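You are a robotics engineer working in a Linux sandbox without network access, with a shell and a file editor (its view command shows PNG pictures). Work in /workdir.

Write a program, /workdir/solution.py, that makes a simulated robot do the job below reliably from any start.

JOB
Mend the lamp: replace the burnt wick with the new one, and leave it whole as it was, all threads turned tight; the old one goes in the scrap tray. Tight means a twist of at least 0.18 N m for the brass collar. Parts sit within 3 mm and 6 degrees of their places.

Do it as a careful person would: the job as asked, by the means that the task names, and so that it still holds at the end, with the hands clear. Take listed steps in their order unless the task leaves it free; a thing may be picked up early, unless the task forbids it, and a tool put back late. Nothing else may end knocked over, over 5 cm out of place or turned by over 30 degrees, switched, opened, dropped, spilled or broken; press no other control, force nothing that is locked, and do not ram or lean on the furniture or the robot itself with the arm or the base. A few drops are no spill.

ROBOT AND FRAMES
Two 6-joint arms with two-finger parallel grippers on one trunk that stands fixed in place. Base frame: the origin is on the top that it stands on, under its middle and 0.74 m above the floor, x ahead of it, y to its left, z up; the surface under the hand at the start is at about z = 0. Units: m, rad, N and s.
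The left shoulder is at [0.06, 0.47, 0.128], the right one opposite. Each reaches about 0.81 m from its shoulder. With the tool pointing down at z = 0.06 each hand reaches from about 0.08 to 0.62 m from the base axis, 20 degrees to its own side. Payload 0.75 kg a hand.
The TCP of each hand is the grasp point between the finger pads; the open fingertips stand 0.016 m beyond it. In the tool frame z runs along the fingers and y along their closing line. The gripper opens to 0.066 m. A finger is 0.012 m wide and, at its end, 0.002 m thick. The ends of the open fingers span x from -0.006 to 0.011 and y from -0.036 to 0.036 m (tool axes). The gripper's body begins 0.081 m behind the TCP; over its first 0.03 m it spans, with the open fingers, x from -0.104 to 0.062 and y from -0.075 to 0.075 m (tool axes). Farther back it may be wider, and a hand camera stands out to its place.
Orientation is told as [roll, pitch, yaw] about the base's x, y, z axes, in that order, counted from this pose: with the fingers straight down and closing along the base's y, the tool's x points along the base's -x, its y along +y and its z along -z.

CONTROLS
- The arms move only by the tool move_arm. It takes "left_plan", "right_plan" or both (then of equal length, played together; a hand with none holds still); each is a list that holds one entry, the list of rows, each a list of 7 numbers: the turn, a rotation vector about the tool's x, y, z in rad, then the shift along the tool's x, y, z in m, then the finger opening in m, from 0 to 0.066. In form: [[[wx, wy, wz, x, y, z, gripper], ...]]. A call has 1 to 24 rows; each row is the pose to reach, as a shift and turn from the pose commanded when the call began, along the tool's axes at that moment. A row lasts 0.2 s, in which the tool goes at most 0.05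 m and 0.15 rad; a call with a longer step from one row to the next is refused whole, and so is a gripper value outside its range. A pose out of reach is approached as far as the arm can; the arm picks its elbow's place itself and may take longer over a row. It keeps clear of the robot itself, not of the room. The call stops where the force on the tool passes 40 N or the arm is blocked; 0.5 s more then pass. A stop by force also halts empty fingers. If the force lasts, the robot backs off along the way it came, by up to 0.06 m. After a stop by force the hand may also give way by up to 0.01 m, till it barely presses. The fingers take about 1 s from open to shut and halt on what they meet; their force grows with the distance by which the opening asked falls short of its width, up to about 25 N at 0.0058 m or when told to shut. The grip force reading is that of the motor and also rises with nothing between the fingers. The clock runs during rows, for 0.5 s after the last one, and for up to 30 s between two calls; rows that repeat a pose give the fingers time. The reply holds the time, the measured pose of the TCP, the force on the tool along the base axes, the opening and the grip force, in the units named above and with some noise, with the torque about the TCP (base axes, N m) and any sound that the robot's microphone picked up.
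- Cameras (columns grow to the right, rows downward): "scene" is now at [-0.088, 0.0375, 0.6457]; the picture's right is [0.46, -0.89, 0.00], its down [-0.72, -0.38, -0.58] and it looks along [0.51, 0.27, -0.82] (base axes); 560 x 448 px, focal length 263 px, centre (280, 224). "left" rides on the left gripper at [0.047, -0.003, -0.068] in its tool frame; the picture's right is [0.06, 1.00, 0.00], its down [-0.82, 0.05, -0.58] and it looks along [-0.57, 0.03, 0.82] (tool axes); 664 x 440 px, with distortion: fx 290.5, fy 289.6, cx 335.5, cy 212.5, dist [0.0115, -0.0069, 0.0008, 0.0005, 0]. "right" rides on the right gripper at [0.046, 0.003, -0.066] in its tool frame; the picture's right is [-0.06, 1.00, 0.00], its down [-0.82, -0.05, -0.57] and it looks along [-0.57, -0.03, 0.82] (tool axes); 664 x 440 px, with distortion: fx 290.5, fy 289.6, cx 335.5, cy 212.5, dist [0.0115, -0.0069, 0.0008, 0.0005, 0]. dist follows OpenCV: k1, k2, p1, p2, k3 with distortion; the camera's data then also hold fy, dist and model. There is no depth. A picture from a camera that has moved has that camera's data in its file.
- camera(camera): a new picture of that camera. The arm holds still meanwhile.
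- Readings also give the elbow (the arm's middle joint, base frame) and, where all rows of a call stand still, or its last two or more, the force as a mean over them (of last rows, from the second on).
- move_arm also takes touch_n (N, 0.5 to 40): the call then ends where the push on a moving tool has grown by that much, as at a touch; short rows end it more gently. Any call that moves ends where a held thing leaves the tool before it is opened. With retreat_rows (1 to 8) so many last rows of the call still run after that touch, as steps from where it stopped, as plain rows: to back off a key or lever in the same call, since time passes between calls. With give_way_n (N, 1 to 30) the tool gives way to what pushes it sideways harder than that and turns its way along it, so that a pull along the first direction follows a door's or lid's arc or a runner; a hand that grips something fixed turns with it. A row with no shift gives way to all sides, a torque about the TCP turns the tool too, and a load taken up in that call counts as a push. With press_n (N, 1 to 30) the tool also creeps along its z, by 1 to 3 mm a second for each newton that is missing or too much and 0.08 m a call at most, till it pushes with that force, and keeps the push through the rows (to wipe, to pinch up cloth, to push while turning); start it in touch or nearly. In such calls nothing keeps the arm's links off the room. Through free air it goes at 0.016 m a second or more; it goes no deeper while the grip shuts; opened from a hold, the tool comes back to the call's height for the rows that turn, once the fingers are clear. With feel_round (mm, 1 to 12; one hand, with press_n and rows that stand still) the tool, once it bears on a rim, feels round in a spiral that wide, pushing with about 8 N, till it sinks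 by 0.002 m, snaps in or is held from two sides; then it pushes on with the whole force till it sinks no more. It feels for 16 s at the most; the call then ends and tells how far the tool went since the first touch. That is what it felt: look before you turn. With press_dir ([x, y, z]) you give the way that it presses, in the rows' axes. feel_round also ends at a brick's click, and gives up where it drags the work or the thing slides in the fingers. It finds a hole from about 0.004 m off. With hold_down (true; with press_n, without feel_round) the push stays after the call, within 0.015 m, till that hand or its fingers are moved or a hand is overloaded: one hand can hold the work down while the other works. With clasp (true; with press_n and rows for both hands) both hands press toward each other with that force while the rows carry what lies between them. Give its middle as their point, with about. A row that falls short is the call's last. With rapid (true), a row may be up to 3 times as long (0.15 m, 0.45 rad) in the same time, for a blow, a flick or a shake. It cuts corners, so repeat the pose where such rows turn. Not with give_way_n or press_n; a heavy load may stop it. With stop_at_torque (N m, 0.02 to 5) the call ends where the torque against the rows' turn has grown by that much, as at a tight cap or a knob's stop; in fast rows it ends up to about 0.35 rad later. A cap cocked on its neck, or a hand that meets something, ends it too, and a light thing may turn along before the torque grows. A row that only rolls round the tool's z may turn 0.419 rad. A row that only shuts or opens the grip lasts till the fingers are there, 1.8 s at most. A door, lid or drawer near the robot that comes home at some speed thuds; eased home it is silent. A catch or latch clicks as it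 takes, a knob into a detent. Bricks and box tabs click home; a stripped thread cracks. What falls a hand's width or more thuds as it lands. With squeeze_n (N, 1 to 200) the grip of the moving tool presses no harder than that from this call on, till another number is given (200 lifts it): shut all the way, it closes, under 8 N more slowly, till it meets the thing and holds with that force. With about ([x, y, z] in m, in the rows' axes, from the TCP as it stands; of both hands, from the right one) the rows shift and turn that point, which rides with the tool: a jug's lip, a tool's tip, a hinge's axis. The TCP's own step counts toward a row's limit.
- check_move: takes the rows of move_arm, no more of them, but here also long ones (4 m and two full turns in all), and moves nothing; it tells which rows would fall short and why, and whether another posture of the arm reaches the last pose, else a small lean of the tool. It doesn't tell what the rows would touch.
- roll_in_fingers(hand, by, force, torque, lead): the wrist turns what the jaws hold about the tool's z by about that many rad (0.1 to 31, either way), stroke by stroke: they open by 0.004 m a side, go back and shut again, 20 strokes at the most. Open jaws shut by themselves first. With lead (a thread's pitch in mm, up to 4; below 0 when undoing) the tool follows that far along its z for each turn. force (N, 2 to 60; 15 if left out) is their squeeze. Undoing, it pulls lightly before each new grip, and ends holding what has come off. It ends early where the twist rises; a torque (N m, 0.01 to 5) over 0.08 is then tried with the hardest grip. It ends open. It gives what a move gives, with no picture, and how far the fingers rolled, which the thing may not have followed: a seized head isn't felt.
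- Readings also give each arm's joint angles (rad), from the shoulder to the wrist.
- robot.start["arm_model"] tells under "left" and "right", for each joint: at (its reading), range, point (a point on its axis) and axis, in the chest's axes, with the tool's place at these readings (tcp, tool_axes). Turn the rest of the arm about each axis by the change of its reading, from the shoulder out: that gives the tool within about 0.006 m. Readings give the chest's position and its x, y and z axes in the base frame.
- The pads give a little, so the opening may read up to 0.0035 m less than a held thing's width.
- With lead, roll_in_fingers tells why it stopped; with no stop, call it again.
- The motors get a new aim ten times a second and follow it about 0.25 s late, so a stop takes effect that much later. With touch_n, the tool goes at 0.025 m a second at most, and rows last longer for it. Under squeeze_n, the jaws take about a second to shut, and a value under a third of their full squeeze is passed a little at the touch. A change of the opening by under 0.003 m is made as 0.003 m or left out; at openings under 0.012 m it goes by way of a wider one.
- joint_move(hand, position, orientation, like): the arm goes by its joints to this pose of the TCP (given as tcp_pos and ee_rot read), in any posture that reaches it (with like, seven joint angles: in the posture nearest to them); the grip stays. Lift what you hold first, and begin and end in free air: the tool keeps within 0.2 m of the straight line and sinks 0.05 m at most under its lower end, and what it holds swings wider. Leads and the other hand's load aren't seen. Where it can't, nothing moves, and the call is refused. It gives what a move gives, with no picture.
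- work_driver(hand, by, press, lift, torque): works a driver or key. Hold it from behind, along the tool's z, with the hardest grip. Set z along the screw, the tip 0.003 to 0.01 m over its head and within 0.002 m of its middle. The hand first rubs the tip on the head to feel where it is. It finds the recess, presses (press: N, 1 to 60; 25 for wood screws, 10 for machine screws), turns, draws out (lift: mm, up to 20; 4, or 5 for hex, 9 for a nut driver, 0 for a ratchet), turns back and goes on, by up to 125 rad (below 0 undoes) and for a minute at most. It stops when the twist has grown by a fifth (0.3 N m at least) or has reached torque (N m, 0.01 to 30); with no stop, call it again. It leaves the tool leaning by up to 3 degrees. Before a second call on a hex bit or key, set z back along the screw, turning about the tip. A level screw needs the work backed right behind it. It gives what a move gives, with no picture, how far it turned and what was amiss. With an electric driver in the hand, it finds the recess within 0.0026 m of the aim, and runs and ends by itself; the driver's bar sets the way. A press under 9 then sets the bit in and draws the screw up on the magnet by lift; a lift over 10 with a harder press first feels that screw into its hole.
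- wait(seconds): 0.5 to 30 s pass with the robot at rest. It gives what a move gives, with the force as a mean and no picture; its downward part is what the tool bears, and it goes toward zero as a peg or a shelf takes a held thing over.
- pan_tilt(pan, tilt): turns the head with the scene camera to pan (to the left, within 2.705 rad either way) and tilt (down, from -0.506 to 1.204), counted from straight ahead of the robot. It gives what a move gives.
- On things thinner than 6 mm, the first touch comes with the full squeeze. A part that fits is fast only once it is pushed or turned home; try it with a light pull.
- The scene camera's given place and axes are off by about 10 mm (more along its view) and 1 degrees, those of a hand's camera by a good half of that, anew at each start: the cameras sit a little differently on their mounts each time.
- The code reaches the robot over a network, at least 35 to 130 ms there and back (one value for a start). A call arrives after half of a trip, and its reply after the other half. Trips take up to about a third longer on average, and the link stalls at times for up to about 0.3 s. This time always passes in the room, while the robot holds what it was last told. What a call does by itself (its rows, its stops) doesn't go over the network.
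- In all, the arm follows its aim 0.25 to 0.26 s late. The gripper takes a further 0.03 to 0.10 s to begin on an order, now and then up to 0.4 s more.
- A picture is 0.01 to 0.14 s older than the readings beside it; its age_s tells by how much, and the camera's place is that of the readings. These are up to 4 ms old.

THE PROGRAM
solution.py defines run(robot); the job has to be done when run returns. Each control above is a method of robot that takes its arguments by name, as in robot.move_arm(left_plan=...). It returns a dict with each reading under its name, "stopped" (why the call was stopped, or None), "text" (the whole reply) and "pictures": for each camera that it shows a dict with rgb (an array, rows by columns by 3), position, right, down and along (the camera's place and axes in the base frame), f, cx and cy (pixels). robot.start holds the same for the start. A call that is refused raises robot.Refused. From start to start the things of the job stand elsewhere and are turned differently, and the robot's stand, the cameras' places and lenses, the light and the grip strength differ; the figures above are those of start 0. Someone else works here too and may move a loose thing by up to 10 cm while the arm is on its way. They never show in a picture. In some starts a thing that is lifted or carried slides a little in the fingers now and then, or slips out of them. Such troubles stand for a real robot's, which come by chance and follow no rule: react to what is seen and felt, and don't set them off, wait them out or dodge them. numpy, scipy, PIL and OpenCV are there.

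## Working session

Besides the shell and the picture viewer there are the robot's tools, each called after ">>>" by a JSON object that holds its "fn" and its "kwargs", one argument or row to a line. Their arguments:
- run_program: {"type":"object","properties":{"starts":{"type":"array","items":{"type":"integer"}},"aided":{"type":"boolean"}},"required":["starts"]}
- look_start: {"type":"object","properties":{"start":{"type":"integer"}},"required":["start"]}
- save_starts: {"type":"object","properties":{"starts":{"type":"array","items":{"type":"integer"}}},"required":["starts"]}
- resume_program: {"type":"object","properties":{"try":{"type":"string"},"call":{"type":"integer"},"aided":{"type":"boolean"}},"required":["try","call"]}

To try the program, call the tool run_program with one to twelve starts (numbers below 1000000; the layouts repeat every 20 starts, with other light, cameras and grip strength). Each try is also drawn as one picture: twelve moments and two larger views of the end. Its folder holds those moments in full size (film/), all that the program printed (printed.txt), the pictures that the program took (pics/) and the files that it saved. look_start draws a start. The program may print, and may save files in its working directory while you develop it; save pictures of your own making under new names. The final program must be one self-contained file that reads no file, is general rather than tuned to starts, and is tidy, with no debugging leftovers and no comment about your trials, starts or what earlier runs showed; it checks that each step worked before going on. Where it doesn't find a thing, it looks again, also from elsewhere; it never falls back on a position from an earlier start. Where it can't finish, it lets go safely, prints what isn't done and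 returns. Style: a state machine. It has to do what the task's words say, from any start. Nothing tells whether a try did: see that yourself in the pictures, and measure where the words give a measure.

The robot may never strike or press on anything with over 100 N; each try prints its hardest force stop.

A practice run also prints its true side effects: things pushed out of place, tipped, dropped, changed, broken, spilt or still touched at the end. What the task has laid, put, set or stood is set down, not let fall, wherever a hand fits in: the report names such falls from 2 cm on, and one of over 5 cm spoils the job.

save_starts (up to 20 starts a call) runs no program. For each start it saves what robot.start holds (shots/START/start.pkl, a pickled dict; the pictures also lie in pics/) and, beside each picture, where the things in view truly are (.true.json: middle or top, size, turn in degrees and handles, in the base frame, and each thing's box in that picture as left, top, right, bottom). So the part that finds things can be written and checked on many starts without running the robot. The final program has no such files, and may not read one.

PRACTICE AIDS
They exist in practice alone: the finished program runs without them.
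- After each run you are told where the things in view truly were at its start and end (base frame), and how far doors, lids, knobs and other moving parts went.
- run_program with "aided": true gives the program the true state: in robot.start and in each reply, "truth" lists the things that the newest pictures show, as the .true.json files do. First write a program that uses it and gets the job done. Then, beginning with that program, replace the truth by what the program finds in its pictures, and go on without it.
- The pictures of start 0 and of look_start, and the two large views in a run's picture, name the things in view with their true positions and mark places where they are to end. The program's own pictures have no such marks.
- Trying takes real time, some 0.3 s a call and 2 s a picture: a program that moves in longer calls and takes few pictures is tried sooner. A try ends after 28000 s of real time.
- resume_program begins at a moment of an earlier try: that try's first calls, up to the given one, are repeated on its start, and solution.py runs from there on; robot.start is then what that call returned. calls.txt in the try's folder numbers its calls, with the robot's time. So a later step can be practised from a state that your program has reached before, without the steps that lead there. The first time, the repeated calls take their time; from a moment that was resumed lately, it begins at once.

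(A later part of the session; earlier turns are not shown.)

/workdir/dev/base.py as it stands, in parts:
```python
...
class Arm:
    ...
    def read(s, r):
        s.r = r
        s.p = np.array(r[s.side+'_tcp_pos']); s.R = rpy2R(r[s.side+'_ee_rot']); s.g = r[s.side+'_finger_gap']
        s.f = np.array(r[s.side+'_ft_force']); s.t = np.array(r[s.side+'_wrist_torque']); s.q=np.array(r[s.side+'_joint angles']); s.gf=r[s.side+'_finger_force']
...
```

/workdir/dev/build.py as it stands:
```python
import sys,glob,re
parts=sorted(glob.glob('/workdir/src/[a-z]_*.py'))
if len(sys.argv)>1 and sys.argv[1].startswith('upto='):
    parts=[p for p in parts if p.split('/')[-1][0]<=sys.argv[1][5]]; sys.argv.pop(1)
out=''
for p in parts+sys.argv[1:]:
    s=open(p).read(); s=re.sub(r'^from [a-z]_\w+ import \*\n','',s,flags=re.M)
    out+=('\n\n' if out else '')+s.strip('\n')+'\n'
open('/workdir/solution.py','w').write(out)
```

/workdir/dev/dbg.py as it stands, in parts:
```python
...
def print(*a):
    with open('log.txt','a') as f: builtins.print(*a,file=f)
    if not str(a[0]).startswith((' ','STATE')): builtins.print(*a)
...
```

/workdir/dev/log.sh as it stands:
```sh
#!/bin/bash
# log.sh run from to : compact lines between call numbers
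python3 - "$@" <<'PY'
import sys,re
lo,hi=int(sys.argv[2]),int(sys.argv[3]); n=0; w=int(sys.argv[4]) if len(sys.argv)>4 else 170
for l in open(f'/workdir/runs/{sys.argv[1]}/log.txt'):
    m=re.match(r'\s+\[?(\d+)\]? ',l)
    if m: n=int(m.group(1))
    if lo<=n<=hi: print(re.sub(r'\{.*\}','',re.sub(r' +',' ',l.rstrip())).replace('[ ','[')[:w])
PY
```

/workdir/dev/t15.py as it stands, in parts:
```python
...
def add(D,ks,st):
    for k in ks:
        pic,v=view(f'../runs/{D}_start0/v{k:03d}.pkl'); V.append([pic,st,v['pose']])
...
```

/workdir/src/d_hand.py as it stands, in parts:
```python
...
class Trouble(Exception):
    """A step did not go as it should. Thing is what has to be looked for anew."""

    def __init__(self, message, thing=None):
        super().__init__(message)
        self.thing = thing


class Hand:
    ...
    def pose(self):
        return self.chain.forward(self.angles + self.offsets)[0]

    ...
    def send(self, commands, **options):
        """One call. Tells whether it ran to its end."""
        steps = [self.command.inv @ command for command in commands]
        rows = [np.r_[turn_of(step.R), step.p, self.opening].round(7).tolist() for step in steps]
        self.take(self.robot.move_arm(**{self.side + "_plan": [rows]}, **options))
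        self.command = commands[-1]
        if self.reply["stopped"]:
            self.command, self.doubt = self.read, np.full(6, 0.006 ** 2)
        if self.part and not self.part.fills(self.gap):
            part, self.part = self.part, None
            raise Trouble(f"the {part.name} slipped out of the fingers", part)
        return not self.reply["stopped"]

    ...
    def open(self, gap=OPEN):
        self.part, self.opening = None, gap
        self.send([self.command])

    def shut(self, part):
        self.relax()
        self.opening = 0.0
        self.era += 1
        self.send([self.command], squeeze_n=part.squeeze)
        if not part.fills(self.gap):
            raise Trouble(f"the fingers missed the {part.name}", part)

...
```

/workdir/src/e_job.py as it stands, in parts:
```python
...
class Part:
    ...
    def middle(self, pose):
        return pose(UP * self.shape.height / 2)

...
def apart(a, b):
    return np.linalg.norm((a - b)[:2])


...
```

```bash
        can lean that far, else lying so that it can be taken better."""
        part, points = hand.part, gripper_points(hand.part.opening)
        slant = angle(hand.held.axis, -UP)
        tilts = [0] if slant < 0.3 else [slant] if part is BURNT else [0, part.slack / 2, part.slack, *part.tilts[:2]]
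        for tilt in tilts:
            choices, lean = [], (slant - tilt) * np.sign(hand.held.axis[0])
            for (rank, place), spin in product(enumerate(places[:1 if slant < 0.3 else 60]), np.linspace(-2.4, 2.4, 13)):
                gripper = self.placing(hand, place, spin, tilt)(points)
                room = self.clearance(gripper, part)
                if tilt == tilts[-1] or room > 0.01 and gripper[:, 2].min() > 0.004:
                    choices.append((min(room, 0.025) - 0.004 * abs(spin) - 0.0001 * rank, rank, spin))
            for _, rank, spin in sorted(choices, reverse=True):
                if slant < 0.3 or hand.reaches(places[rank] + UP * (part.flank + 0.02), spin, lean):
                    return places[rank], spin, tilt
        raise Trouble(f"there is no way to set the {part.name} down")

    def within_reach(self, hand, place):
        """Whether a hand works well there, with its forearm clear of the head's mast."""
        arm, mast = (place - hand.chain.shoulder)[:2], -hand.chain.shoulder[:2]
        share = np.clip(mast @ arm / (arm @ arm), 0, 1)
        return 0.17 < np.linalg.norm(arm) < 0.54 and np.linalg.norm(mast - share * arm) > 0.12

    def vantage(self, hand, place):
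        """A pose from which the hand's camera looks down on a place."""
        away = unit((place - hand.chain.shoulder) * FLAT)
        at = hand.chain.shoulder * FLAT + away * np.clip(hand.radius(place) - 0.015, 0.17, 0.51)
        at[0] = min(at[0], 0.42)
        return hand.upright(at + UP * min(0.27, hand.ceiling(at)))

    def free_places(self, part, hands):
        """Bare places near the lamp with room for the part and for the hands round it, the best first."""
        places, colour, shown = plan_view(self.scene, self.scene.pose, TABLE + [0, 0.1, 0], 0.3, 0.0)
        tint = np.linalg.norm(colour[..., 1:] - np.median(colour[shown], 0)[1:], axis=2)
        taken = places[shown & (cv2.blur(tint, (3, 3)) > 14)]
        taken = taken[np.linalg.norm(taken - self.lamp, axis=1) > 0.12]
        choices, points = [], gripper_points(part.opening)
        for x, y in product(np.arange(0.12, 0.33, 0.02), np.arange(-0.14, 0.26, 0.02)):
            spot = Pose(p=[x, self.lamp[1] + y, 0])
            if not all(self.within_reach(hand, spot.p) for hand in hands):
                continue
            room = [self.clearance(self.grasp_pose(hand, part, spot, 0)(points), part) for hand in hands]
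            room.append(self.clearance(spot(part.shape.hull), part) - 0.015)
            room.append(np.linalg.norm(taken - spot.p, axis=1).min(initial=1) - part.shape.radius)
            if part is GLASS and FRESH in self.loose:
                room.append(apart(self.loose[FRESH].p, spot.p) - 0.17)
            merit = min(*room, 0.03) - 0.05 * apart(spot.p, self.lamp) + 0.02 * y * (len(hands) == 1)
            choices.append((merit, min(room), spot.p))
        choices.sort(key=lambda choice: -choice[0])
        if not choices:
            raise Trouble(f"there is no room for the {part.name}")
        return [place for _, room, place in choices if room >= min(choices[0][1], 0.005)]

    # ---- looking

    def overviews(self):
        """Pictures from the head: as it stands, then turned to either side."""
        for aim in (None, (0.0, 1.0), (0.9, 0.9), (-0.6, 1.0), (0.45, 0.95)):
            if aim:
                self.robot.pan_tilt(pan=aim[0], tilt=aim[1])
            yield Picture(self.robot.camera(camera="scene")["pictures"]["scene"])

    def sightings(self, picture, camera, part, rests, centre, radius):
        """Fits of a part on the table, away from the things that are known."""
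        known = [(self.lamp, 0.05)] + [(other.middle(pose), 0.025) for other, pose in self.loose.items()]
        return [fit for fit in search(picture, camera, part.model, rests, centre, radius) if fit.merit > 0.35
                and all(apart(part.middle(camera @ fit.pose), place) > near for place, near in known)]

    def leads(self, part):
        """Places at which to look for a missing part: where it was, where the head seems to see it, then all over."""
        if part in self.last:
            yield self.last.pop(part)
        for hand in self.hands:
            self.stand_aside(hand)
        for _, picture in zip(range(2), self.overviews()):
            for fit in self.sightings(picture, picture.pose, part, part.rests(), TABLE, 0.42)[:3]:
                yield part.middle(picture.pose @ fit.pose)
        for y, x in product((0.55, 0.35, 0.15, -0.05, -0.25, -0.45), (0.1, 0.22, 0.36)):
            yield np.array([x, y, 0.0])

    def recognise(self, hand, part, place):
        """Look down on a place for a part that may rest in any way. Gives the likeliest fit."""
        self.travel(hand, self.vantage(hand, place))
        picture = hand.look()
        fits = self.sightings(picture, hand.camera, part, part.rests(), hand.pose.p * FLAT, 0.2)[:3]
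        return best_fit([Fit(None)] + [locate(picture, part.model, fit.pose, 0.006, 0.08) for fit in fits])

    def spot(self, hand, picture, model, guess):
        """Find an upright thing on the table: where it was, else round about."""
        doubt = 1 if hand.sightings else 2.5
        fit = locate(picture, model, hand.camera.inv @ guess, doubt * np.array([0.012, 0.012, 0.005]), doubt * 0.025)
        if fit.merit < 0.55:
            others = search(picture, hand.camera, model, [Pose()], guess.p, 0.13)[:2]
            fit = best_fit([fit] + [locate(picture, model, other.pose, doubt * 0.005, doubt * 0.025) for other in others])
        found = hand.camera @ fit.pose
        if fit.merit < 0.45 or abs(found.p[2]) > 0.012 * doubt or angle(found.axis, UP) > 0.08 * doubt:
            return None
        if np.linalg.norm(found.p - guess.p) > 0.008:
            hand.era += 1
        return fit.pose

    def see_lamp(self, picture):
        hand = self.left
        screens = [(part.shape, self.seat(part)) for part in self.fitted]
        seen = self.spot(hand, picture, Stack((BASE, 0), screens=screens), Pose(p=self.lamp))
        if seen is None:
            raise Trouble("the lamp is not where it was", "lamp")
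        hand.calibrate("lamp", seen, 0.006)
        self.lamp = standing(hand.camera @ seen, 0.08).p

    def examine(self, part):
        """The pose of the top part in the lamp: in its seat, else perched above it."""
        hand, seat = self.left, self.seat(part)
        picture = hand.look()
        self.see_lamp(picture)
        screens = [(BASE, -seat)] + [(other.shape, other.seat - seat) for other in self.fitted[:-1]]
        model, guess = Stack((part.shape, 0), screens=screens), hand.camera.inv @ Pose(p=self.lamp + UP * seat)
        fit = locate(picture, model, guess, 0.003, 0.03)
        if fit.merit < 0.5:
            perched = best_fit(locate(picture, model, guess @ Pose(p=UP * z), 0.005, 0.1) for z in (0, 0.012, 0.024))
            fit = perched if perched.merit > max(fit.merit + 0.05, 0.5) else fit
        if fit.merit < 0.42:
            raise Trouble(f"the {part.name} is not seen in the lamp", part)
        pose = hand.camera @ fit.pose
        self.rise = pose.p[2] - self.lamp[2] - part.seat
        return pose

    def check_seat(self, part):
        """Note whether the top part is out of its place. A wick has play in the neck until the collar is on."""
        pose = self.examine(part)
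        lax = 3 if part in (BURNT, FRESH) else 1
        height = self.rise - THREAD * (part is RING)
        offset = apart(part.middle(pose), self.lamp)
        self.askew = max(offset / 0.0026, height / 0.002, angle(pose.axis, UP) / 0.075) > lax

    def see_loose(self, hand, part):
        picture, guess = hand.look(), self.loose[part]
        if guess.axis[2] < 1:
            fit = locate(picture, part.model, hand.camera.inv @ guess, 0.008, 0.06)
            if fit.merit < 0.4:
                raise Trouble(f"the {part.name} does not lie where it did", part)
            self.loose[part] = hand.camera @ fit.pose
            return self.loose[part]
        seen = self.spot(hand, picture, part.model, guess)
        if seen is None:
            raise Trouble(f"the {part.name} does not stand where it did", part)
        ground = TRAY_FLOOR * (apart(guess.p, self.tray) < 0.06)
        hand.calibrate(part.name, seen @ Pose(p=-UP * ground), 0.015)
        self.loose[part] = standing(hand.camera @ seen, part.hold)
        return self.loose[part]

    def see_load(self, hand):
        """Measure how the part sits in the fingers. Gives the picture with the part left out."""
        picture, part = hand.look(), hand.part
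        kept = refine(picture, part.model, hand.grip, hand.grip, UP * part.hold, 0.0006, 0.006, (2, 1.5, 1, 1))
        drops = np.outer([0] if kept.support > 0.55 else [0, 0.011, 0.022, 0.033], hand.camera.R.T @ -UP)
        slid = best_fit(locate(picture, part.model, hand.grip.shifted(drop), [0.003, 0.0008, 0.004], [0.01, 0.07, 0.01])
                        for drop in drops)
        if slid.support > max(kept.support + 0.08, 0.45):
            hand.grip = hand.load = slid.pose
        elif kept.support > 0.35:
            hand.load = kept.pose
        else:
            self.regrip = True
        picture.cover(hand.load(part.shape.hull))
        picture.slot = None
        return picture

    # ---- handling

    def travel(self, hand, goal):
        """Go up, across and down to a pose. A load is looked at before it goes across."""
        whole = twist(hand.pose, goal)
        if np.linalg.norm(whole[:2]) > 0.015 or np.linalg.norm(whole[3:]) > 0.5:
            way = self.route(hand, goal)
            for _ in range(3):
                if way[0].p[2] > hand.pose.p[2] + 0.003:
                    hand.move(way[0], step=0.02)
                if hand.part:
                    self.see_load(hand)
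                    way = self.route(hand, goal)
                if way[0].p[2] < hand.pose.p[2] + 0.008:
                    break
            hand.move(*way[1:], step=0.04)
        if np.linalg.norm(twist(hand.pose, goal)) > 0.004:
            hand.move(goal, step=0.02)

    def stand_aside(self, hand):
        if np.linalg.norm(hand.pose.p - RESTS[hand.side]) > 0.08:
            self.travel(hand, hand.upright(RESTS[hand.side]))

    def hand_for(self, place):
        """The hand that works at a place. The other one makes way."""
        nearer = self.left.radius(place) < self.right.radius(place)
        hand, other = self.hands if nearer or self.within_reach(self.left, place) else self.hands[::-1]
        self.stand_aside(other)
        return hand

    def reach_for(self, hand, part):
        """Bring the open fingers round a part, looking again at each step."""
        def sight():
            return self.see_loose(hand, part) if part in self.loose else standing(self.examine(part), part.hold)

        def goal(back=0.0):
            return self.grasp_pose(hand, part, pose, *approach) @ Pose(p=-UP * back)

        pose = self.loose[part] if part in self.loose else Pose(p=self.lamp + UP * self.seat(part))
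        over = part.shape.height - part.hold + 0.03 + 0.02 * (part is RING and part in self.fitted)
        over = over if erect(pose) else 0.06
        hand.opening = OPEN
        for back in (over + 0.02 * (part is not GLASS), over, over, over):
            approach = self.best_grasp(hand, part, pose) if part in self.loose else (0.0, 0.0)
            self.travel(hand, goal(back))
            pose = sight()
            if np.linalg.norm(hand.pose.inv(goal().p)[:2]) < 0.004:
                break
        else:
            raise Trouble(f"the hand does not come to rest over the {part.name}")
        hand.opening = part.opening
        hand.settle(goal(over - 0.008), 0.002)
        hand.move(goal(), step=0.008)
        for _ in range(3):
            pose = sight()
            miss = hand.pose.inv(goal().p)
            if np.linalg.norm(miss[:2]) < 0.0015 and abs(miss[2]) < 0.002:
                break
            if np.linalg.norm(miss) > 0.008:
                raise Trouble(f"the {part.name} is not between the fingers")
            hand.settle(goal())
        return pose

    def take_hold(self, hand, part, pose):
        """Note a part as held. The fingers have centred it and squared it with their faces."""
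        seen, point = hand.pose.inv @ pose, UP * (part.hold if erect(pose) else part.flank)
        R = turn([0, np.arctan2(seen.axis[0], seen.axis[2]), 0])
        hand.grip = hand.load = hand.mount @ Pose(R, seen(point) * [1, 0, 1] - R @ point)
        hand.part, self.regrip = part, False

    def grasp(self, hand, part):
        pose = self.reach_for(hand, part)
        hand.shut(part)
        self.take_hold(hand, part, pose)

    def lower(self, hand, goal, beyond):
        """Go down toward the goal and that far beyond, in short steps, until the load
        bears. Gives how far above the goal that was."""
        height = hand.pose.p[2] - goal.p[2]
        while height > -beyond:
            height -= 0.0015 if height < 0.004 or hand.bearing > 2 else 0.003
            hand.move(goal.shifted(UP * height), step=0.005, free=False)
            above = hand.pose.p[2] - goal.p[2]
            if hand.bearing > 3.5 and above - height > 0.0005 or above - height > 0.005:
                return above
        raise Trouble(f"nothing bears the {hand.part.name}")

    def let_go(self, hand):
        """Ease off, open the fingers and draw back clear of the part."""
        part, pose = hand.part, hand.pose
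        back = 0.035 - hand.held(part.shape.hull)[:, 2].min()
        hand.relax()
        hand.open(part.opening)
        hand.move(pose @ Pose(p=-UP * back), step=0.01)
        hand.opening = OPEN

    def set_down(self, hand, places):
        """Rest the held part at one of the places, and see that it stands."""
        part = hand.part
        place, spin, tilt = self.best_placing(hand, places)
        self.travel(hand, self.placing(hand, place + UP * 0.04, spin, tilt))
        self.see_load(hand)
        if not self.regrip:
            hand.move(self.placing(hand, place + UP * (0.009 if erect(Pose(TOOL_DOWN) @ hand.held) else 0.018), spin, tilt), step=0.008)
        self.lower(hand, self.placing(hand, place, spin, tilt), 0.025)
        pose, slanted = hand.pose @ hand.held, hand.held.axis[2] > -0.95
        self.last[part] = part.middle(pose)
        self.let_go(hand)
        if not slanted:
            self.loose[part] = standing(pose, part.hold)
            self.see_loose(hand, part)

    def draw_out(self, part):
        hand = self.left
        self.fitted.remove(part)
        self.rise, self.askew = 0.0, False
        clear = self.lamp[2] + self.top() + 0.015
        hand.move(hand.pose.shifted(UP * (clear - (hand.pose @ hand.held).p[2])), step=0.008)

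    def line_up(self, height, spin, nudge):
        """Bring the held part's foot onto the lamp's axis, but for nudge, at that height."""
        hand = self.left
        for _ in range(4):
            self.see_lamp(self.see_load(hand))
            if self.regrip:
                raise Trouble(f"the {hand.part.name} does not sit well in the fingers")
            foot = (hand.pose @ hand.held).p
            if apart(foot, self.lamp + nudge) < 0.0012:
                break
            level = max(height, foot[2] - self.lamp[2] - 0.004)
            hand.settle(self.placing(hand, self.lamp + nudge + UP * level, spin), 0.0008)
        hand.move(self.placing(hand, self.lamp + nudge + UP * height, spin), step=0.005)

    def wind_up(self, spin):
        """Roll the open fingers round the collar to the start of a stroke, centre them and grip."""
        hand = self.left
        hand.roll(spin)
        for _ in range(3):
            goal = self.grasp_pose(hand, RING, standing(self.examine(RING), RING.hold), spin)
            miss = twist(hand.pose, goal)
            if np.linalg.norm(miss[:2]) < 0.0012 and abs(miss[2]) < 0.0025:
                break
            if np.linalg.norm(miss[:3]) > 0.012:
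                raise Trouble("the lamp has moved")
            hand.settle(goal, 0.0008)
        hand.shut(RING)

    def twist_felt(self):
        """The twist that the left hand gives in the tightening sense, as a mean at rest."""
        self.left.send([self.left.command] * 3)
        return self.left.torque[2]

    def loosen(self):
        """Turn the gripped collar a little, pressing the lamp down until it stays behind."""
        hand = self.left
        for depth in (0.002, 0.005, 0.008):
            hand.press(depth)
            hand.roll(hand.spin + 0.15, 0.04)
            if self.twist_felt() > -0.2:
                hand.relax()
                return
        raise Trouble("the lamp turns with its collar")

    def pull_up(self, idle):
        """Turn the seated collar in small steps, pressing the lamp down, until it takes the twist."""
        hand = self.left
        hand.press(0.003)
        for _ in range(12):
            hand.send([hand.command @ Pose(turn(UP * 0.015))])
            if self.twist_felt() - idle > TIGHT:
                return True
        return False

    def back_off(self, hand):
        """Release what is gripped but not carried, and rise clear of all things."""
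        if hand.part is None and hand.opening == 0 and hand.gap > 0.006:
            hand.open(min(hand.gap + 0.02, OPEN))
        rise = self.floor(hand.pose, outline(hand), 0.025) - hand.pose.p[2]
        if rise > 0:
            hand.move(hand.pose.shifted(UP * rise), step=0.01)
        if hand.part is None:
            hand.opening = OPEN

    # ---- states

    def decide(self):
        part = self.left.part
        if self.lamp is None or self.tray is None:
            return self.survey
        if self.right.part:
            return self.pass_on
        if part is BURNT:
            return self.scrap
        if part:
            ready = part is self.wanted() and not self.regrip and self.left.held.axis[2] < -0.95
            return self.fit if ready else self.park
        if self.missing():
            return self.seek
        if self.askew or BURNT in self.fitted and not self.wanted():
            return self.unscrew if self.fitted[-1] is RING else self.lift_off
        if self.fitted == WHOLE[:2] and not self.tight:
            return self.tighten
        return self.pick_up if self.wanted() else self.finish

    def survey(self):
        """Find the lamp, the tray and the new wick from the head."""
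        for hand in self.hands[::-1]:
            if abs(hand.pose.p[1]) < 0.28:
                hand.move(hand.upright([*RESTS[hand.side][:2], hand.pose.p[2]]))
        model = Stack((BASE, 0), *[(COLLAR, RING.seat)] * (RING in self.fitted))
        for picture in self.overviews():
            if self.lamp is None:
                fits = search(picture, picture.pose, model, [Pose()], TABLE, 0.33)
                if fits and fits[0].merit > 0.46:
                    self.lamp, self.scene = (picture.pose @ fits[0].pose).p * FLAT, picture
            if self.tray is None:
                self.tray = find_red(picture, picture.pose, TABLE + [0, 0.2, 0], 0.4)
            if self.lamp is not None and self.tray is not None:
                break
        else:
            raise Trouble("the lamp or the scrap tray is not in sight")
        if FRESH in self.missing():
            for fit in self.sightings(self.scene, self.scene.pose, FRESH, [Pose()], TABLE, 0.33)[:1]:
                self.loose[FRESH] = Pose(p=(self.scene.pose @ fit.pose).p * FLAT)
        return self.decide

    def seek(self):
        """Find a missing part: in the lamp if it was lost there, else on the table."""
        part = self.missing()[0]
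        level = 0 if part is BURNT else WHOLE.index(part)
        if part in self.last and level == len(self.fitted) and apart(self.last[part], self.lamp) < 0.12:
            self.stand_aside(self.right)
            self.fitted.append(part)
            self.travel(self.left, self.left.upright(self.lamp + UP * (self.top() + 0.035)))
            try:
                self.check_seat(part)
                return self.decide
            except Trouble:
                self.fitted.remove(part)
        for place in self.leads(part):
            hand = self.hand_for(place)
            fit = self.recognise(hand, part, place)
            if 0.35 < fit.merit < 0.55:
                place = part.middle(hand.camera @ fit.pose)
                hand = self.hand_for(place)
                fit = self.recognise(hand, part, place)
            if fit.merit > 0.48:
                pose = hand.camera @ fit.pose
                self.loose[part] = standing(pose, part.hold) if angle(pose.axis, UP) < 0.1 else pose
                return self.decide
        raise Trouble(f"the {part.name} is nowhere to be seen")

    def lift_off(self):
        part = self.fitted[-1]
        self.stand_aside(self.right)
        self.grasp(self.left, part)
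        self.draw_out(part)
        return self.decide

    def unscrew(self):
        hand = self.left
        self.stand_aside(self.right)
        self.reach_for(hand, RING)
        for _ in range(7):
            self.wind_up(-STROKE)
            if self.rise < 0.001:
                self.loosen()
            hand.roll(STROKE, 0.25)
            self.examine(RING)
            if self.rise > THREAD - 0.0008:
                start = hand.pose
                hand.move(start.shifted(UP * 0.004), step=0.002, free=False)
                pose = self.examine(RING)
                if self.rise > THREAD + 0.0018:
                    self.take_hold(hand, RING, pose)
                    self.draw_out(RING)
                    hand.roll(0.0, 0.25)
                    return self.decide
                hand.move(start, free=False)
            hand.open()
        raise Trouble("the collar does not come off")

    def park(self):
        self.set_down(self.left, self.free_places(self.left.part, [self.left]))
        return self.decide

    def scrap(self):
        hand = self.left
        self.travel(hand, self.vantage(hand, self.tray))
        tray = find_red(self.see_load(hand), hand.camera, self.tray, 0.22)
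        if tray is None:
            raise Trouble("the scrap tray is not where it was", "tray")
        self.tray = tray
        self.set_down(hand, [tray + UP * TRAY_FLOOR])
        return self.decide

    def pick_up(self):
        part = self.wanted()
        hand = self.hand_for(self.loose[part].p)
        self.grasp(hand, part)
        del self.loose[part]
        hand.move(hand.pose.shifted(UP * 0.025), step=0.008)
        return self.decide

    def pass_on(self):
        self.set_down(self.right, self.free_places(self.right.part, self.hands))
        self.stand_aside(self.right)
        return self.decide

    def fit(self):
        hand, part = self.left, self.left.part
        spin, seat = STROKE * (part is RING), part.seat + THREAD * (part is RING)
        room = hand.ceiling(self.lamp) - hand.held.p[2] - self.top()
        self.travel(hand, self.placing(hand, self.lamp + UP * (self.top() + np.clip(room, 0.016, 0.008 + SLIDE)), spin))
        self.line_up(self.top() + 0.006, spin, np.zeros(3))
        for nudge in 0.0015 * np.array([[0, 0, 0], [0, 0, 0], [1, 0, 0], [-1, 0, 0], [0, 1, 0], [0, -1, 0]]):
            self.line_up(part.entry + 0.004, spin, nudge)
            above = self.lower(hand, self.placing(hand, self.lamp + nudge + UP * seat, spin), 0.008)
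            if above < 0.0025:
                break
            hand.move(hand.pose.shifted(UP * max(part.entry + 0.008 - seat - above, 0.005)), step=0.005)
        else:
            self.regrip = True
            raise Trouble(f"the {part.name} does not go in")
        self.fitted.append(part)
        self.rise = seat - part.seat
        if part is RING:
            self.tight = False
            hand.relax()
            hand.open()
        else:
            self.let_go(hand)
            self.check_seat(part)
        return self.decide

    def tighten(self):
        hand = self.left
        if np.linalg.norm(hand.pose.p - self.lamp - UP * (self.seat(RING) + RING.hold)) > 0.008:
            self.stand_aside(self.right)
            self.reach_for(hand, RING)
        for _ in range(8):
            self.wind_up(STROKE)
            hand.press(0.0025)
            idle = self.twist_felt()
            slack = 2 * np.pi * (self.rise - 0.0008) / PITCH
            running = slack < 0.5 or hand.roll(max(hand.spin - slack, -STROKE), 0.25, stop_at_torque=0.2)
            while running and hand.spin > 0.1 - STROKE:
                running = hand.roll(-STROKE, 0.05, stop_at_torque=0.18)
            firm = not running and self.pull_up(idle)
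            hand.open()
            if firm:
                self.examine(RING)
                self.tight = self.rise < 0.001
            if self.tight:
                hand.roll(0.0)
                hand.move(hand.pose.shifted(UP * 0.05), step=0.01)
                return self.decide
        self.askew = True
        raise Trouble("the collar does not come tight")

    def finish(self):
        self.stand_aside(self.right)
        self.travel(self.left, self.vantage(self.left, self.tray))
        self.see_loose(self.left, BURNT)
        if not self.scrapped():
            return self.decide
        print("The lamp is whole again with its new wick, and the burnt one is in the scrap tray.")
        return None

    def recover(self, trouble):
        """The state that follows a trouble."""
        self.troubles.append(str(trouble))
        thing = getattr(trouble, "thing", None)
        if thing in self.loose:
            self.last[thing] = thing.middle(self.loose.pop(thing))
        elif isinstance(thing, Part):
            self.last[thing] = min((hand.pose.p for hand in self.hands), key=lambda at: apart(at, self.lamp))
        self.lost.add(thing)
        hopeless = self.troubles.count(str(trouble)) > 4 or len(self.troubles) > 20
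        return self.give_up if hopeless else self.retreat

    def retreat(self):
        """Rise clear, then forget what has to be found anew."""
        for hand in self.hands:
            self.back_off(hand)
        if self.fitted and self.fitted[-1] in self.lost:
            self.fitted.pop()
            self.rise, self.askew = 0.0, False
        if self.lost & {"lamp", "tray"}:
            for hand in self.hands:
                self.stand_aside(hand)
            self.lamp = None if "lamp" in self.lost else self.lamp
            self.tray = None if "tray" in self.lost else self.tray
        self.lost.clear()
        return self.decide

    def give_up(self):
        def put_away(hand):
            if hand.part and self.lamp is not None:
                self.set_down(hand, self.free_places(hand.part, [hand]))

        for hand, step in product(self.hands, (self.back_off, put_away, put_away, Hand.open, self.stand_aside)):
            try:
                step(hand)
            except (Trouble, self.robot.Refused) as trouble:
                print("Trouble:", trouble)
        undone = ["the burnt wick is not in the scrap tray"] * (self.tray is None or not self.scrapped())
        undone += [f"the {part.name} is not in place over a new wick" for part in WHOLE[1:] if BURNT in self.fitted]
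        undone += [f"the {part.name} is not in the lamp" for part in WHOLE if part not in self.fitted]
        undone += ["the collar has not been tightened"] * (not self.tight) + ["the top part sits askew"] * self.askew
        print("Not done:", "; ".join(undone) or "the last check")
        return None


def run(robot):
    job = Mender(robot)
    state = job.survey
    while state:
        try:
            state = state()
        except (Trouble, robot.Refused) as trouble:
            print("Trouble:", trouble)
            state = job.recover(trouble)
'''
open('src/e_job.py','w').write(s)
s=open('dev/dbg.py').read()
s=s.replace("def locate(picture,model,guess,shift,tilt,slide=None):\n    F=_locate(picture,model,guess,shift,tilt,slide)","def locate(picture,model,guess,shift,tilt):\n    F=_locate(picture,model,guess,shift,tilt)")
s=s.replace("    if isinstance(o,list): return [revive(v) for v in o]\n","    if isinstance(o,list): return [revive(v) for v in o]\n")
s=s.replace("    return revive(U(open(path,'rb')).load())","    job=revive(U(open(path,'rb')).load()); job.hands=(job.left,job.right); return job")
open('dev/dbg.py','w').write(s)
E
python3 dev/build.py dev/dbg.py; python3 dev/names.py
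```

```text
UNDEFINED k in top
UNDEFINED v in top
UNDEFINED self in top
UNDEFINED part in top
unused: ['persistent_id', 'reducer_override', 'persistent_load']
```

```bash
cd /workdir; python3 - <<'E'
s=open('src/d_hand.py').read()
s=s.replace('''    """A step did not go as it should. Thing is what has to be looked for anew."""

    def __init__(self, message, thing=None):
        super().__init__(message)
        self.thing = thing''','''    """A step did not go as it should. Thing is what has to be looked for anew, starting at place."""

    def __init__(self, message, thing=None, place=None):
        super().__init__(message)
        self.thing, self.place = thing, place''')
s=s.replace('''        steps = [self.command.inv @ command for command in commands]
''','''        start, steps = self.pose, [self.command.inv @ command for command in commands]
''')
s=s.replace('''slipped out of the fingers", part)''','''slipped out of the fingers", part, (start.p + self.pose.p) / 2)''')
s=s.replace('''the fingers missed the {part.name}", part)''','''the fingers missed the {part.name}", part, self.pose.p)''')
open('src/d_hand.py','w').write(s)
s=open('src/e_job.py').read()
s=s.replace('''is not seen in the lamp", part)''','''is not seen in the lamp", part, self.lamp)''')
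s=s.replace('''does not lie where it did", part)''','''does not lie where it did", part, part.middle(guess))''')
s=s.replace('''does not stand where it did", part)''','''does not stand where it did", part, guess.p)''')
s=s.replace('''is nowhere to be seen")''','''is nowhere to be seen", part, self.lamp)''')
s=s.replace('''apart(self.last[part], self.lamp) < 0.12''','''apart(self.last[part], self.lamp) < 0.1''')
s=s.replace('''        if thing in self.loose:
            self.last[thing] = thing.middle(self.loose.pop(thing))
        elif isinstance(thing, Part):
            self.last[thing] = min((hand.pose.p for hand in self.hands), key=lambda at: apart(at, self.lamp))
        self.lost.add(thing)
''','''        self.last[thing] = getattr(trouble, "place", None)
        self.loose.pop(thing, None)
        self.lost.add(thing)
''')
open('src/e_job.py','w').write(s)
E
python3 dev/build.py dev/dbg.py; cat > dev/sum.sh <<'E'
#!/bin/bash
# sum.sh runprefix : states, troubles, slides
for d in /workdir/runs/$1_*; do echo "== $(basename $d)"; python3 - $d <<'PY'
import sys,re
L=open(sys.argv[1]+'/log.txt').read().split('\n')
print(' '.join((l.split()[1]+l.split()[-1]) if l.startswith('STATE') else '['+l+']' for l in L if l.startswith(('STATE','TROUBLE','Trouble','Not'))))
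prev={}
for l in L:
    m=re.match(r'\s+(\d+) ([lr]) (\S+) n=\d+ p=\[(.*?)\].*gap=([\d.]+)',l)
    if not m: continue
    n,side,who,p,gap=m.groups(); z=float(p.split()[2]); gap=float(gap)
    if 'shut' in who.split('.')[-1] or 'open' in who: prev={}
    for name,x,y,zz,t in re.findall(r'(\w+)\((-?\d+), (-?\d+)\) z(-?\d+) y-?\d+ t(\d+)',l):
        if name in('BASE','TRAY'): continue
        w={'CHIM':36,'CONE':34,'COL':54,'NEW':14,'OLD':14}[name]
        if abs(gap-w)<2.5 and abs(int(x)-float(p.split()[0]))<30 and abs(int(y)-float(p.split()[1]))<30:
            h=z-int(zz); nom={'CHIM':110,'CONE':32,'COL':20,'NEW':52,'OLD':52}[name]
            if name in('CHIM','CONE') and abs(h-nom)>45: continue
            if abs(h-prev.get(name,nom))>7: print('   slide',n,who,name,round(prev.get(name,nom)),'->',round(h),'tilt',t)
            prev[name]=h
PY
done
E
chmod +x dev/sum.sh; dev/sum.sh 017 | grep -E "==|slide"
```

```text
== 017_start0
   slide 10 grasp.shut CHIM 110 -> 120 tilt 0
   slide 305 pick_up CHIM 110 -> 120 tilt 1
== 017_start3
   slide 10 grasp.shut CHIM 110 -> 121 tilt 0
== 017_start4
   slide 11 lift_off.draw_out CHIM 110 -> 121 tilt 0
   slide 351 pick_up CHIM 110 -> 120 tilt 1
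== 017_start5
   slide 12 lift_off.draw_out CHIM 110 -> 123 tilt 0
   slide 222 pick_up COL 20 -> 36 tilt 0
== 017_start6
   slide 12 grasp.shut CHIM 110 -> 124 tilt 0
   slide 365 grasp.shut CHIM 110 -> 120 tilt 0
== 017_start7
   slide 10 grasp.shut CHIM 110 -> 121 tilt 0
   slide 11 lift_off.draw_out CHIM 121 -> 145 tilt 1
== 017_start8
   slide 13 lift_off.draw_out CHIM 110 -> 121 tilt 0
   slide 354 grasp.shut CHIM 110 -> 120 tilt 0
== 017_start9
   slide 12 lift_off.draw_out CHIM 110 -> 122 tilt 0
   slide 317 pick_up CHIM 110 -> 120 tilt 1
```

>>> {"fn": "run_program", "kwargs": {
  "starts": [5,7],
  "aided": true
}}

```text
start 5: the program ran to its end; ended at 457 s after 393 calls; force stops 0; side effects: none; picture: runs/018_start5/film.png
truly, at the start (base frame, m): new wick middle [0.14, -0.133, 0.034], turned -9.0 degrees; flame cone middle [0.295, 0.1, 0.124], turned -90.0 degrees; glass chimney middle [0.295, 0.1, 0.174], turned -90.0 degrees; brass collar middle [0.295, 0.1, 0.105], turned -90.0 degrees; burnt wick middle [0.295, 0.1, 0.106], turned -90.0 degrees; lamp scrap top [0.255, 0.41, 0.004], turned -90.0 degrees; scrap tray middle [0.255, 0.41, 0.011], turned -90.0 degrees; oil lamp base middle [0.295, 0.1, 0.05], turned -90.0 degrees; leaflet middle [0.517, 0.161, 0.133], turned -98.0 degrees; wick holder middle [0.235, -0.2, 0.017], turned -90.0 degrees
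truly, at the end (base frame, m): flame cone middle [0.292, 0.104, 0.124], turned -88.0 degrees; glass chimney middle [0.293, 0.103, 0.174], turned -92.0 degrees; brass collar middle [0.293, 0.104, 0.105], turned 7.0 degrees; burnt wick middle [0.252, 0.412, 0.038], turned -50.0 degrees; lamp scrap top [0.255, 0.41, 0.004], turned -90.0 degrees; scrap tray middle [0.255, 0.41, 0.011], turned -90.0 degrees; wick holder middle [0.235, -0.2, 0.017], turned -90.0 degrees; oil lamp base middle [0.293, 0.104, 0.05], turned -90.0 degrees; leaflet middle [0.517, 0.161, 0.133], turned -98.0 degrees
The lamp is whole again with its new wick, and the burnt one is in the scrap tray.

start 7: the program ran to its end; ended at 423 s after 359 calls; force stops 0; side effects: none; picture: runs/018_start7/film.png
truly, at the start (base frame, m): new wick middle [0.263, 0.016, 0.034], turned -14.0 degrees; flame cone middle [0.295, 0.15, 0.124], turned -90.0 degrees; glass chimney middle [0.295, 0.15, 0.174], turned -90.0 degrees; brass collar middle [0.295, 0.15, 0.105], turned -90.0 degrees; burnt wick middle [0.295, 0.15, 0.106], turned -90.0 degrees; lamp scrap top [0.255, 0.46, 0.004], turned -90.0 degrees; oil lamp base middle [0.295, 0.15, 0.05], turned -90.0 degrees; scrap tray middle [0.255, 0.46, 0.011], turned -90.0 degrees; leaflet middle [0.598, 0.167, 0.133], turned -91.0 degrees; wick holder middle [0.235, -0.15, 0.017], turned -90.0 degrees
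truly, at the end (base frame, m): flame cone middle [0.296, 0.149, 0.124], turned -91.0 degrees; glass chimney middle [0.296, 0.149, 0.174], turned -98.0 degrees; brass collar middle [0.296, 0.149, 0.105], turned -2.0 degrees; burnt wick middle [0.253, 0.459, 0.038], turned -40.0 degrees; lamp scrap top [0.255, 0.46, 0.004], turned -90.0 degrees; scrap tray middle [0.255, 0.46, 0.011], turned -90.0 degrees; oil lamp base middle [0.296, 0.149, 0.05], turned -90.0 degrees; wick holder middle [0.235, -0.15, 0.017], turned -90.0 degrees
TROUBLE 316 the glass chimney slipped out of the fingers
The lamp is whole again with its new wick, and the burnt one is in the scrap tray.
```

```bash
cd /workdir; dev/sum.sh 018; dev/log.sh 018_start7 10 16 200; dev/log.sh 018_start7 313 322 200
```

```text
== 018_start5
survey0 lift_off1 park12 lift_off27 park41 unscrew55 park104 lift_off120 scrap135 pick_up153 pass_on169 pick_up184 fit195 pick_up222 fit231 tighten261 pick_up315 fit324 pick_up350 fit361 finish390
== 018_start7
survey0 lift_off1 park12 lift_off27 park35 unscrew51 park96 lift_off112 scrap122 pick_up141 fit157 pick_up186 fit195 tighten218 pick_up269 fit279 pick_up306 fit315 [TROUBLE 316 the glass chimney slipped out of the fingers] retreat316 seek316 pick_up319 fit329 finish356
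 10 l shut.relax n=1 p=[297.2 149.7 218.0] ax=[0.1 -0.0] s=-0.01 gap=66.0 b=-4.9 tz=-0.01
 11 l grasp.shut n=1 p=[297.3 149.7 218.2] ax=[0.1 -0.0] s=-0.01 gap=36.2 b=-3.5 tz=0.03 
 12 l lift_off.draw_out n=7 p=[297.1 149.5 267.1] ax=[0.1 0.1] s=-0.01 gap=36.2 b=-3.9 tz=0.02 | CHIM(295, 150) z156 y-90 t0
STATE park call 12
 13 l set_down.travel n=2 p=[297.7 149.1 296.0] ax=[0.1 -0.0] s=-0.01 gap=36.2 b=-2.3 tz=0.04 | CHIM(295, 150) z185 y-90 t0
 [14] kept s=0.67 at=[296.1 151.5 185.5] d=[-0.4 0.5 0.5] tilt=[0.2 -0.2]
 [14] CHIMNEY m=0.67 s=0.67 n=298 at=[296.1 151.5 185.5] d=[-0.4 0.5 0.5] tilt=[0.2 -0.2]
 15 l set_down.travel n=6 p=[302.4 290.3 295.3] ax=[-0.2 -0.3] s=-0.00 gap=36.2 b=-2.2 tz=0.03 | CHIM(300, 290) z184 y-73 t0
 16 l set_down.travel n=8 p=[302.8 291.7 150.9] ax=[0.3 0.0] s=-0.01 gap=36.2 b=-1.5 tz=0.01 | CHIM(301, 291) z39 y-73 t0
 313 l shut.relax n=1 p=[302.4 287.8 111.4] ax=[0.0 -0.2] s=-0.00 gap=66.0 b=-5.9 tz=0.00
 314 l grasp.shut n=1 p=[302.1 287.7 111.6] ax=[0.0 -0.2] s=-0.00 gap=36.2 b=-1.9 tz=0.04  | CHIM(299, 288) z0 y-73 t1
 315 l pick_up n=4 p=[302.1 287.7 136.5] ax=[0.1 -0.4] s=-0.00 gap=36.2 b=-8.9 tz=-0.01 | CHIM(299, 288) z25 y-73 t0
STATE fit call 315
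 316 l fit.travel n=8 p=[302.2 287.8 216.4] ax=[0.3 -0.5] s=0.00 gap=5.1 b=-1.0 tz=0.00 stopped in row 5 (left hand): the held thing left the tool; | CHIM(298, 286) z0 y-79 t0
TROUBLE 316 the glass chimney slipped out of the fingers
STATE retreat call 316
STATE seek call 316
 317 l recognise.travel n=3 p=[290.1 296.9 274.0] ax=[0.6 -0.4] s=-0.00 gap=65.9 b=-7.7 tz=0.00
 318 l recognise.travel n=1 p=[290.0 297.1 270.5] ax=[-0.0 -0.1] s=-0.00 gap=65.9 b=-1.1 tz=-0.01
 [319] CHIMNEY m=0.66 s=0.66 n=147 at=[296.8 287.8 -0.3] d=[-1.6 1.7 0.2] tilt=[0.3 -0.3]
STATE pick_up call 319
 320 l reach_for.travel n=6 p=[298.9 286.1 164.1] ax=[-0.1 0.0] s=-0.00 gap=65.9 b=-1.7 tz=-0.05
 [321] CHIMNEY m=0.69 s=0.69 n=220 at=[299.1 287.3 -0.1] d=[1.7 -0.0 0.2] tilt=[-0.3 0.1]
 322 l reach_for.settle n=1 p=[299.5 286.5 156.6] ax=[0.1 0.0] s=0.00 gap=65.9 b=-1.0 tz=0.00
```

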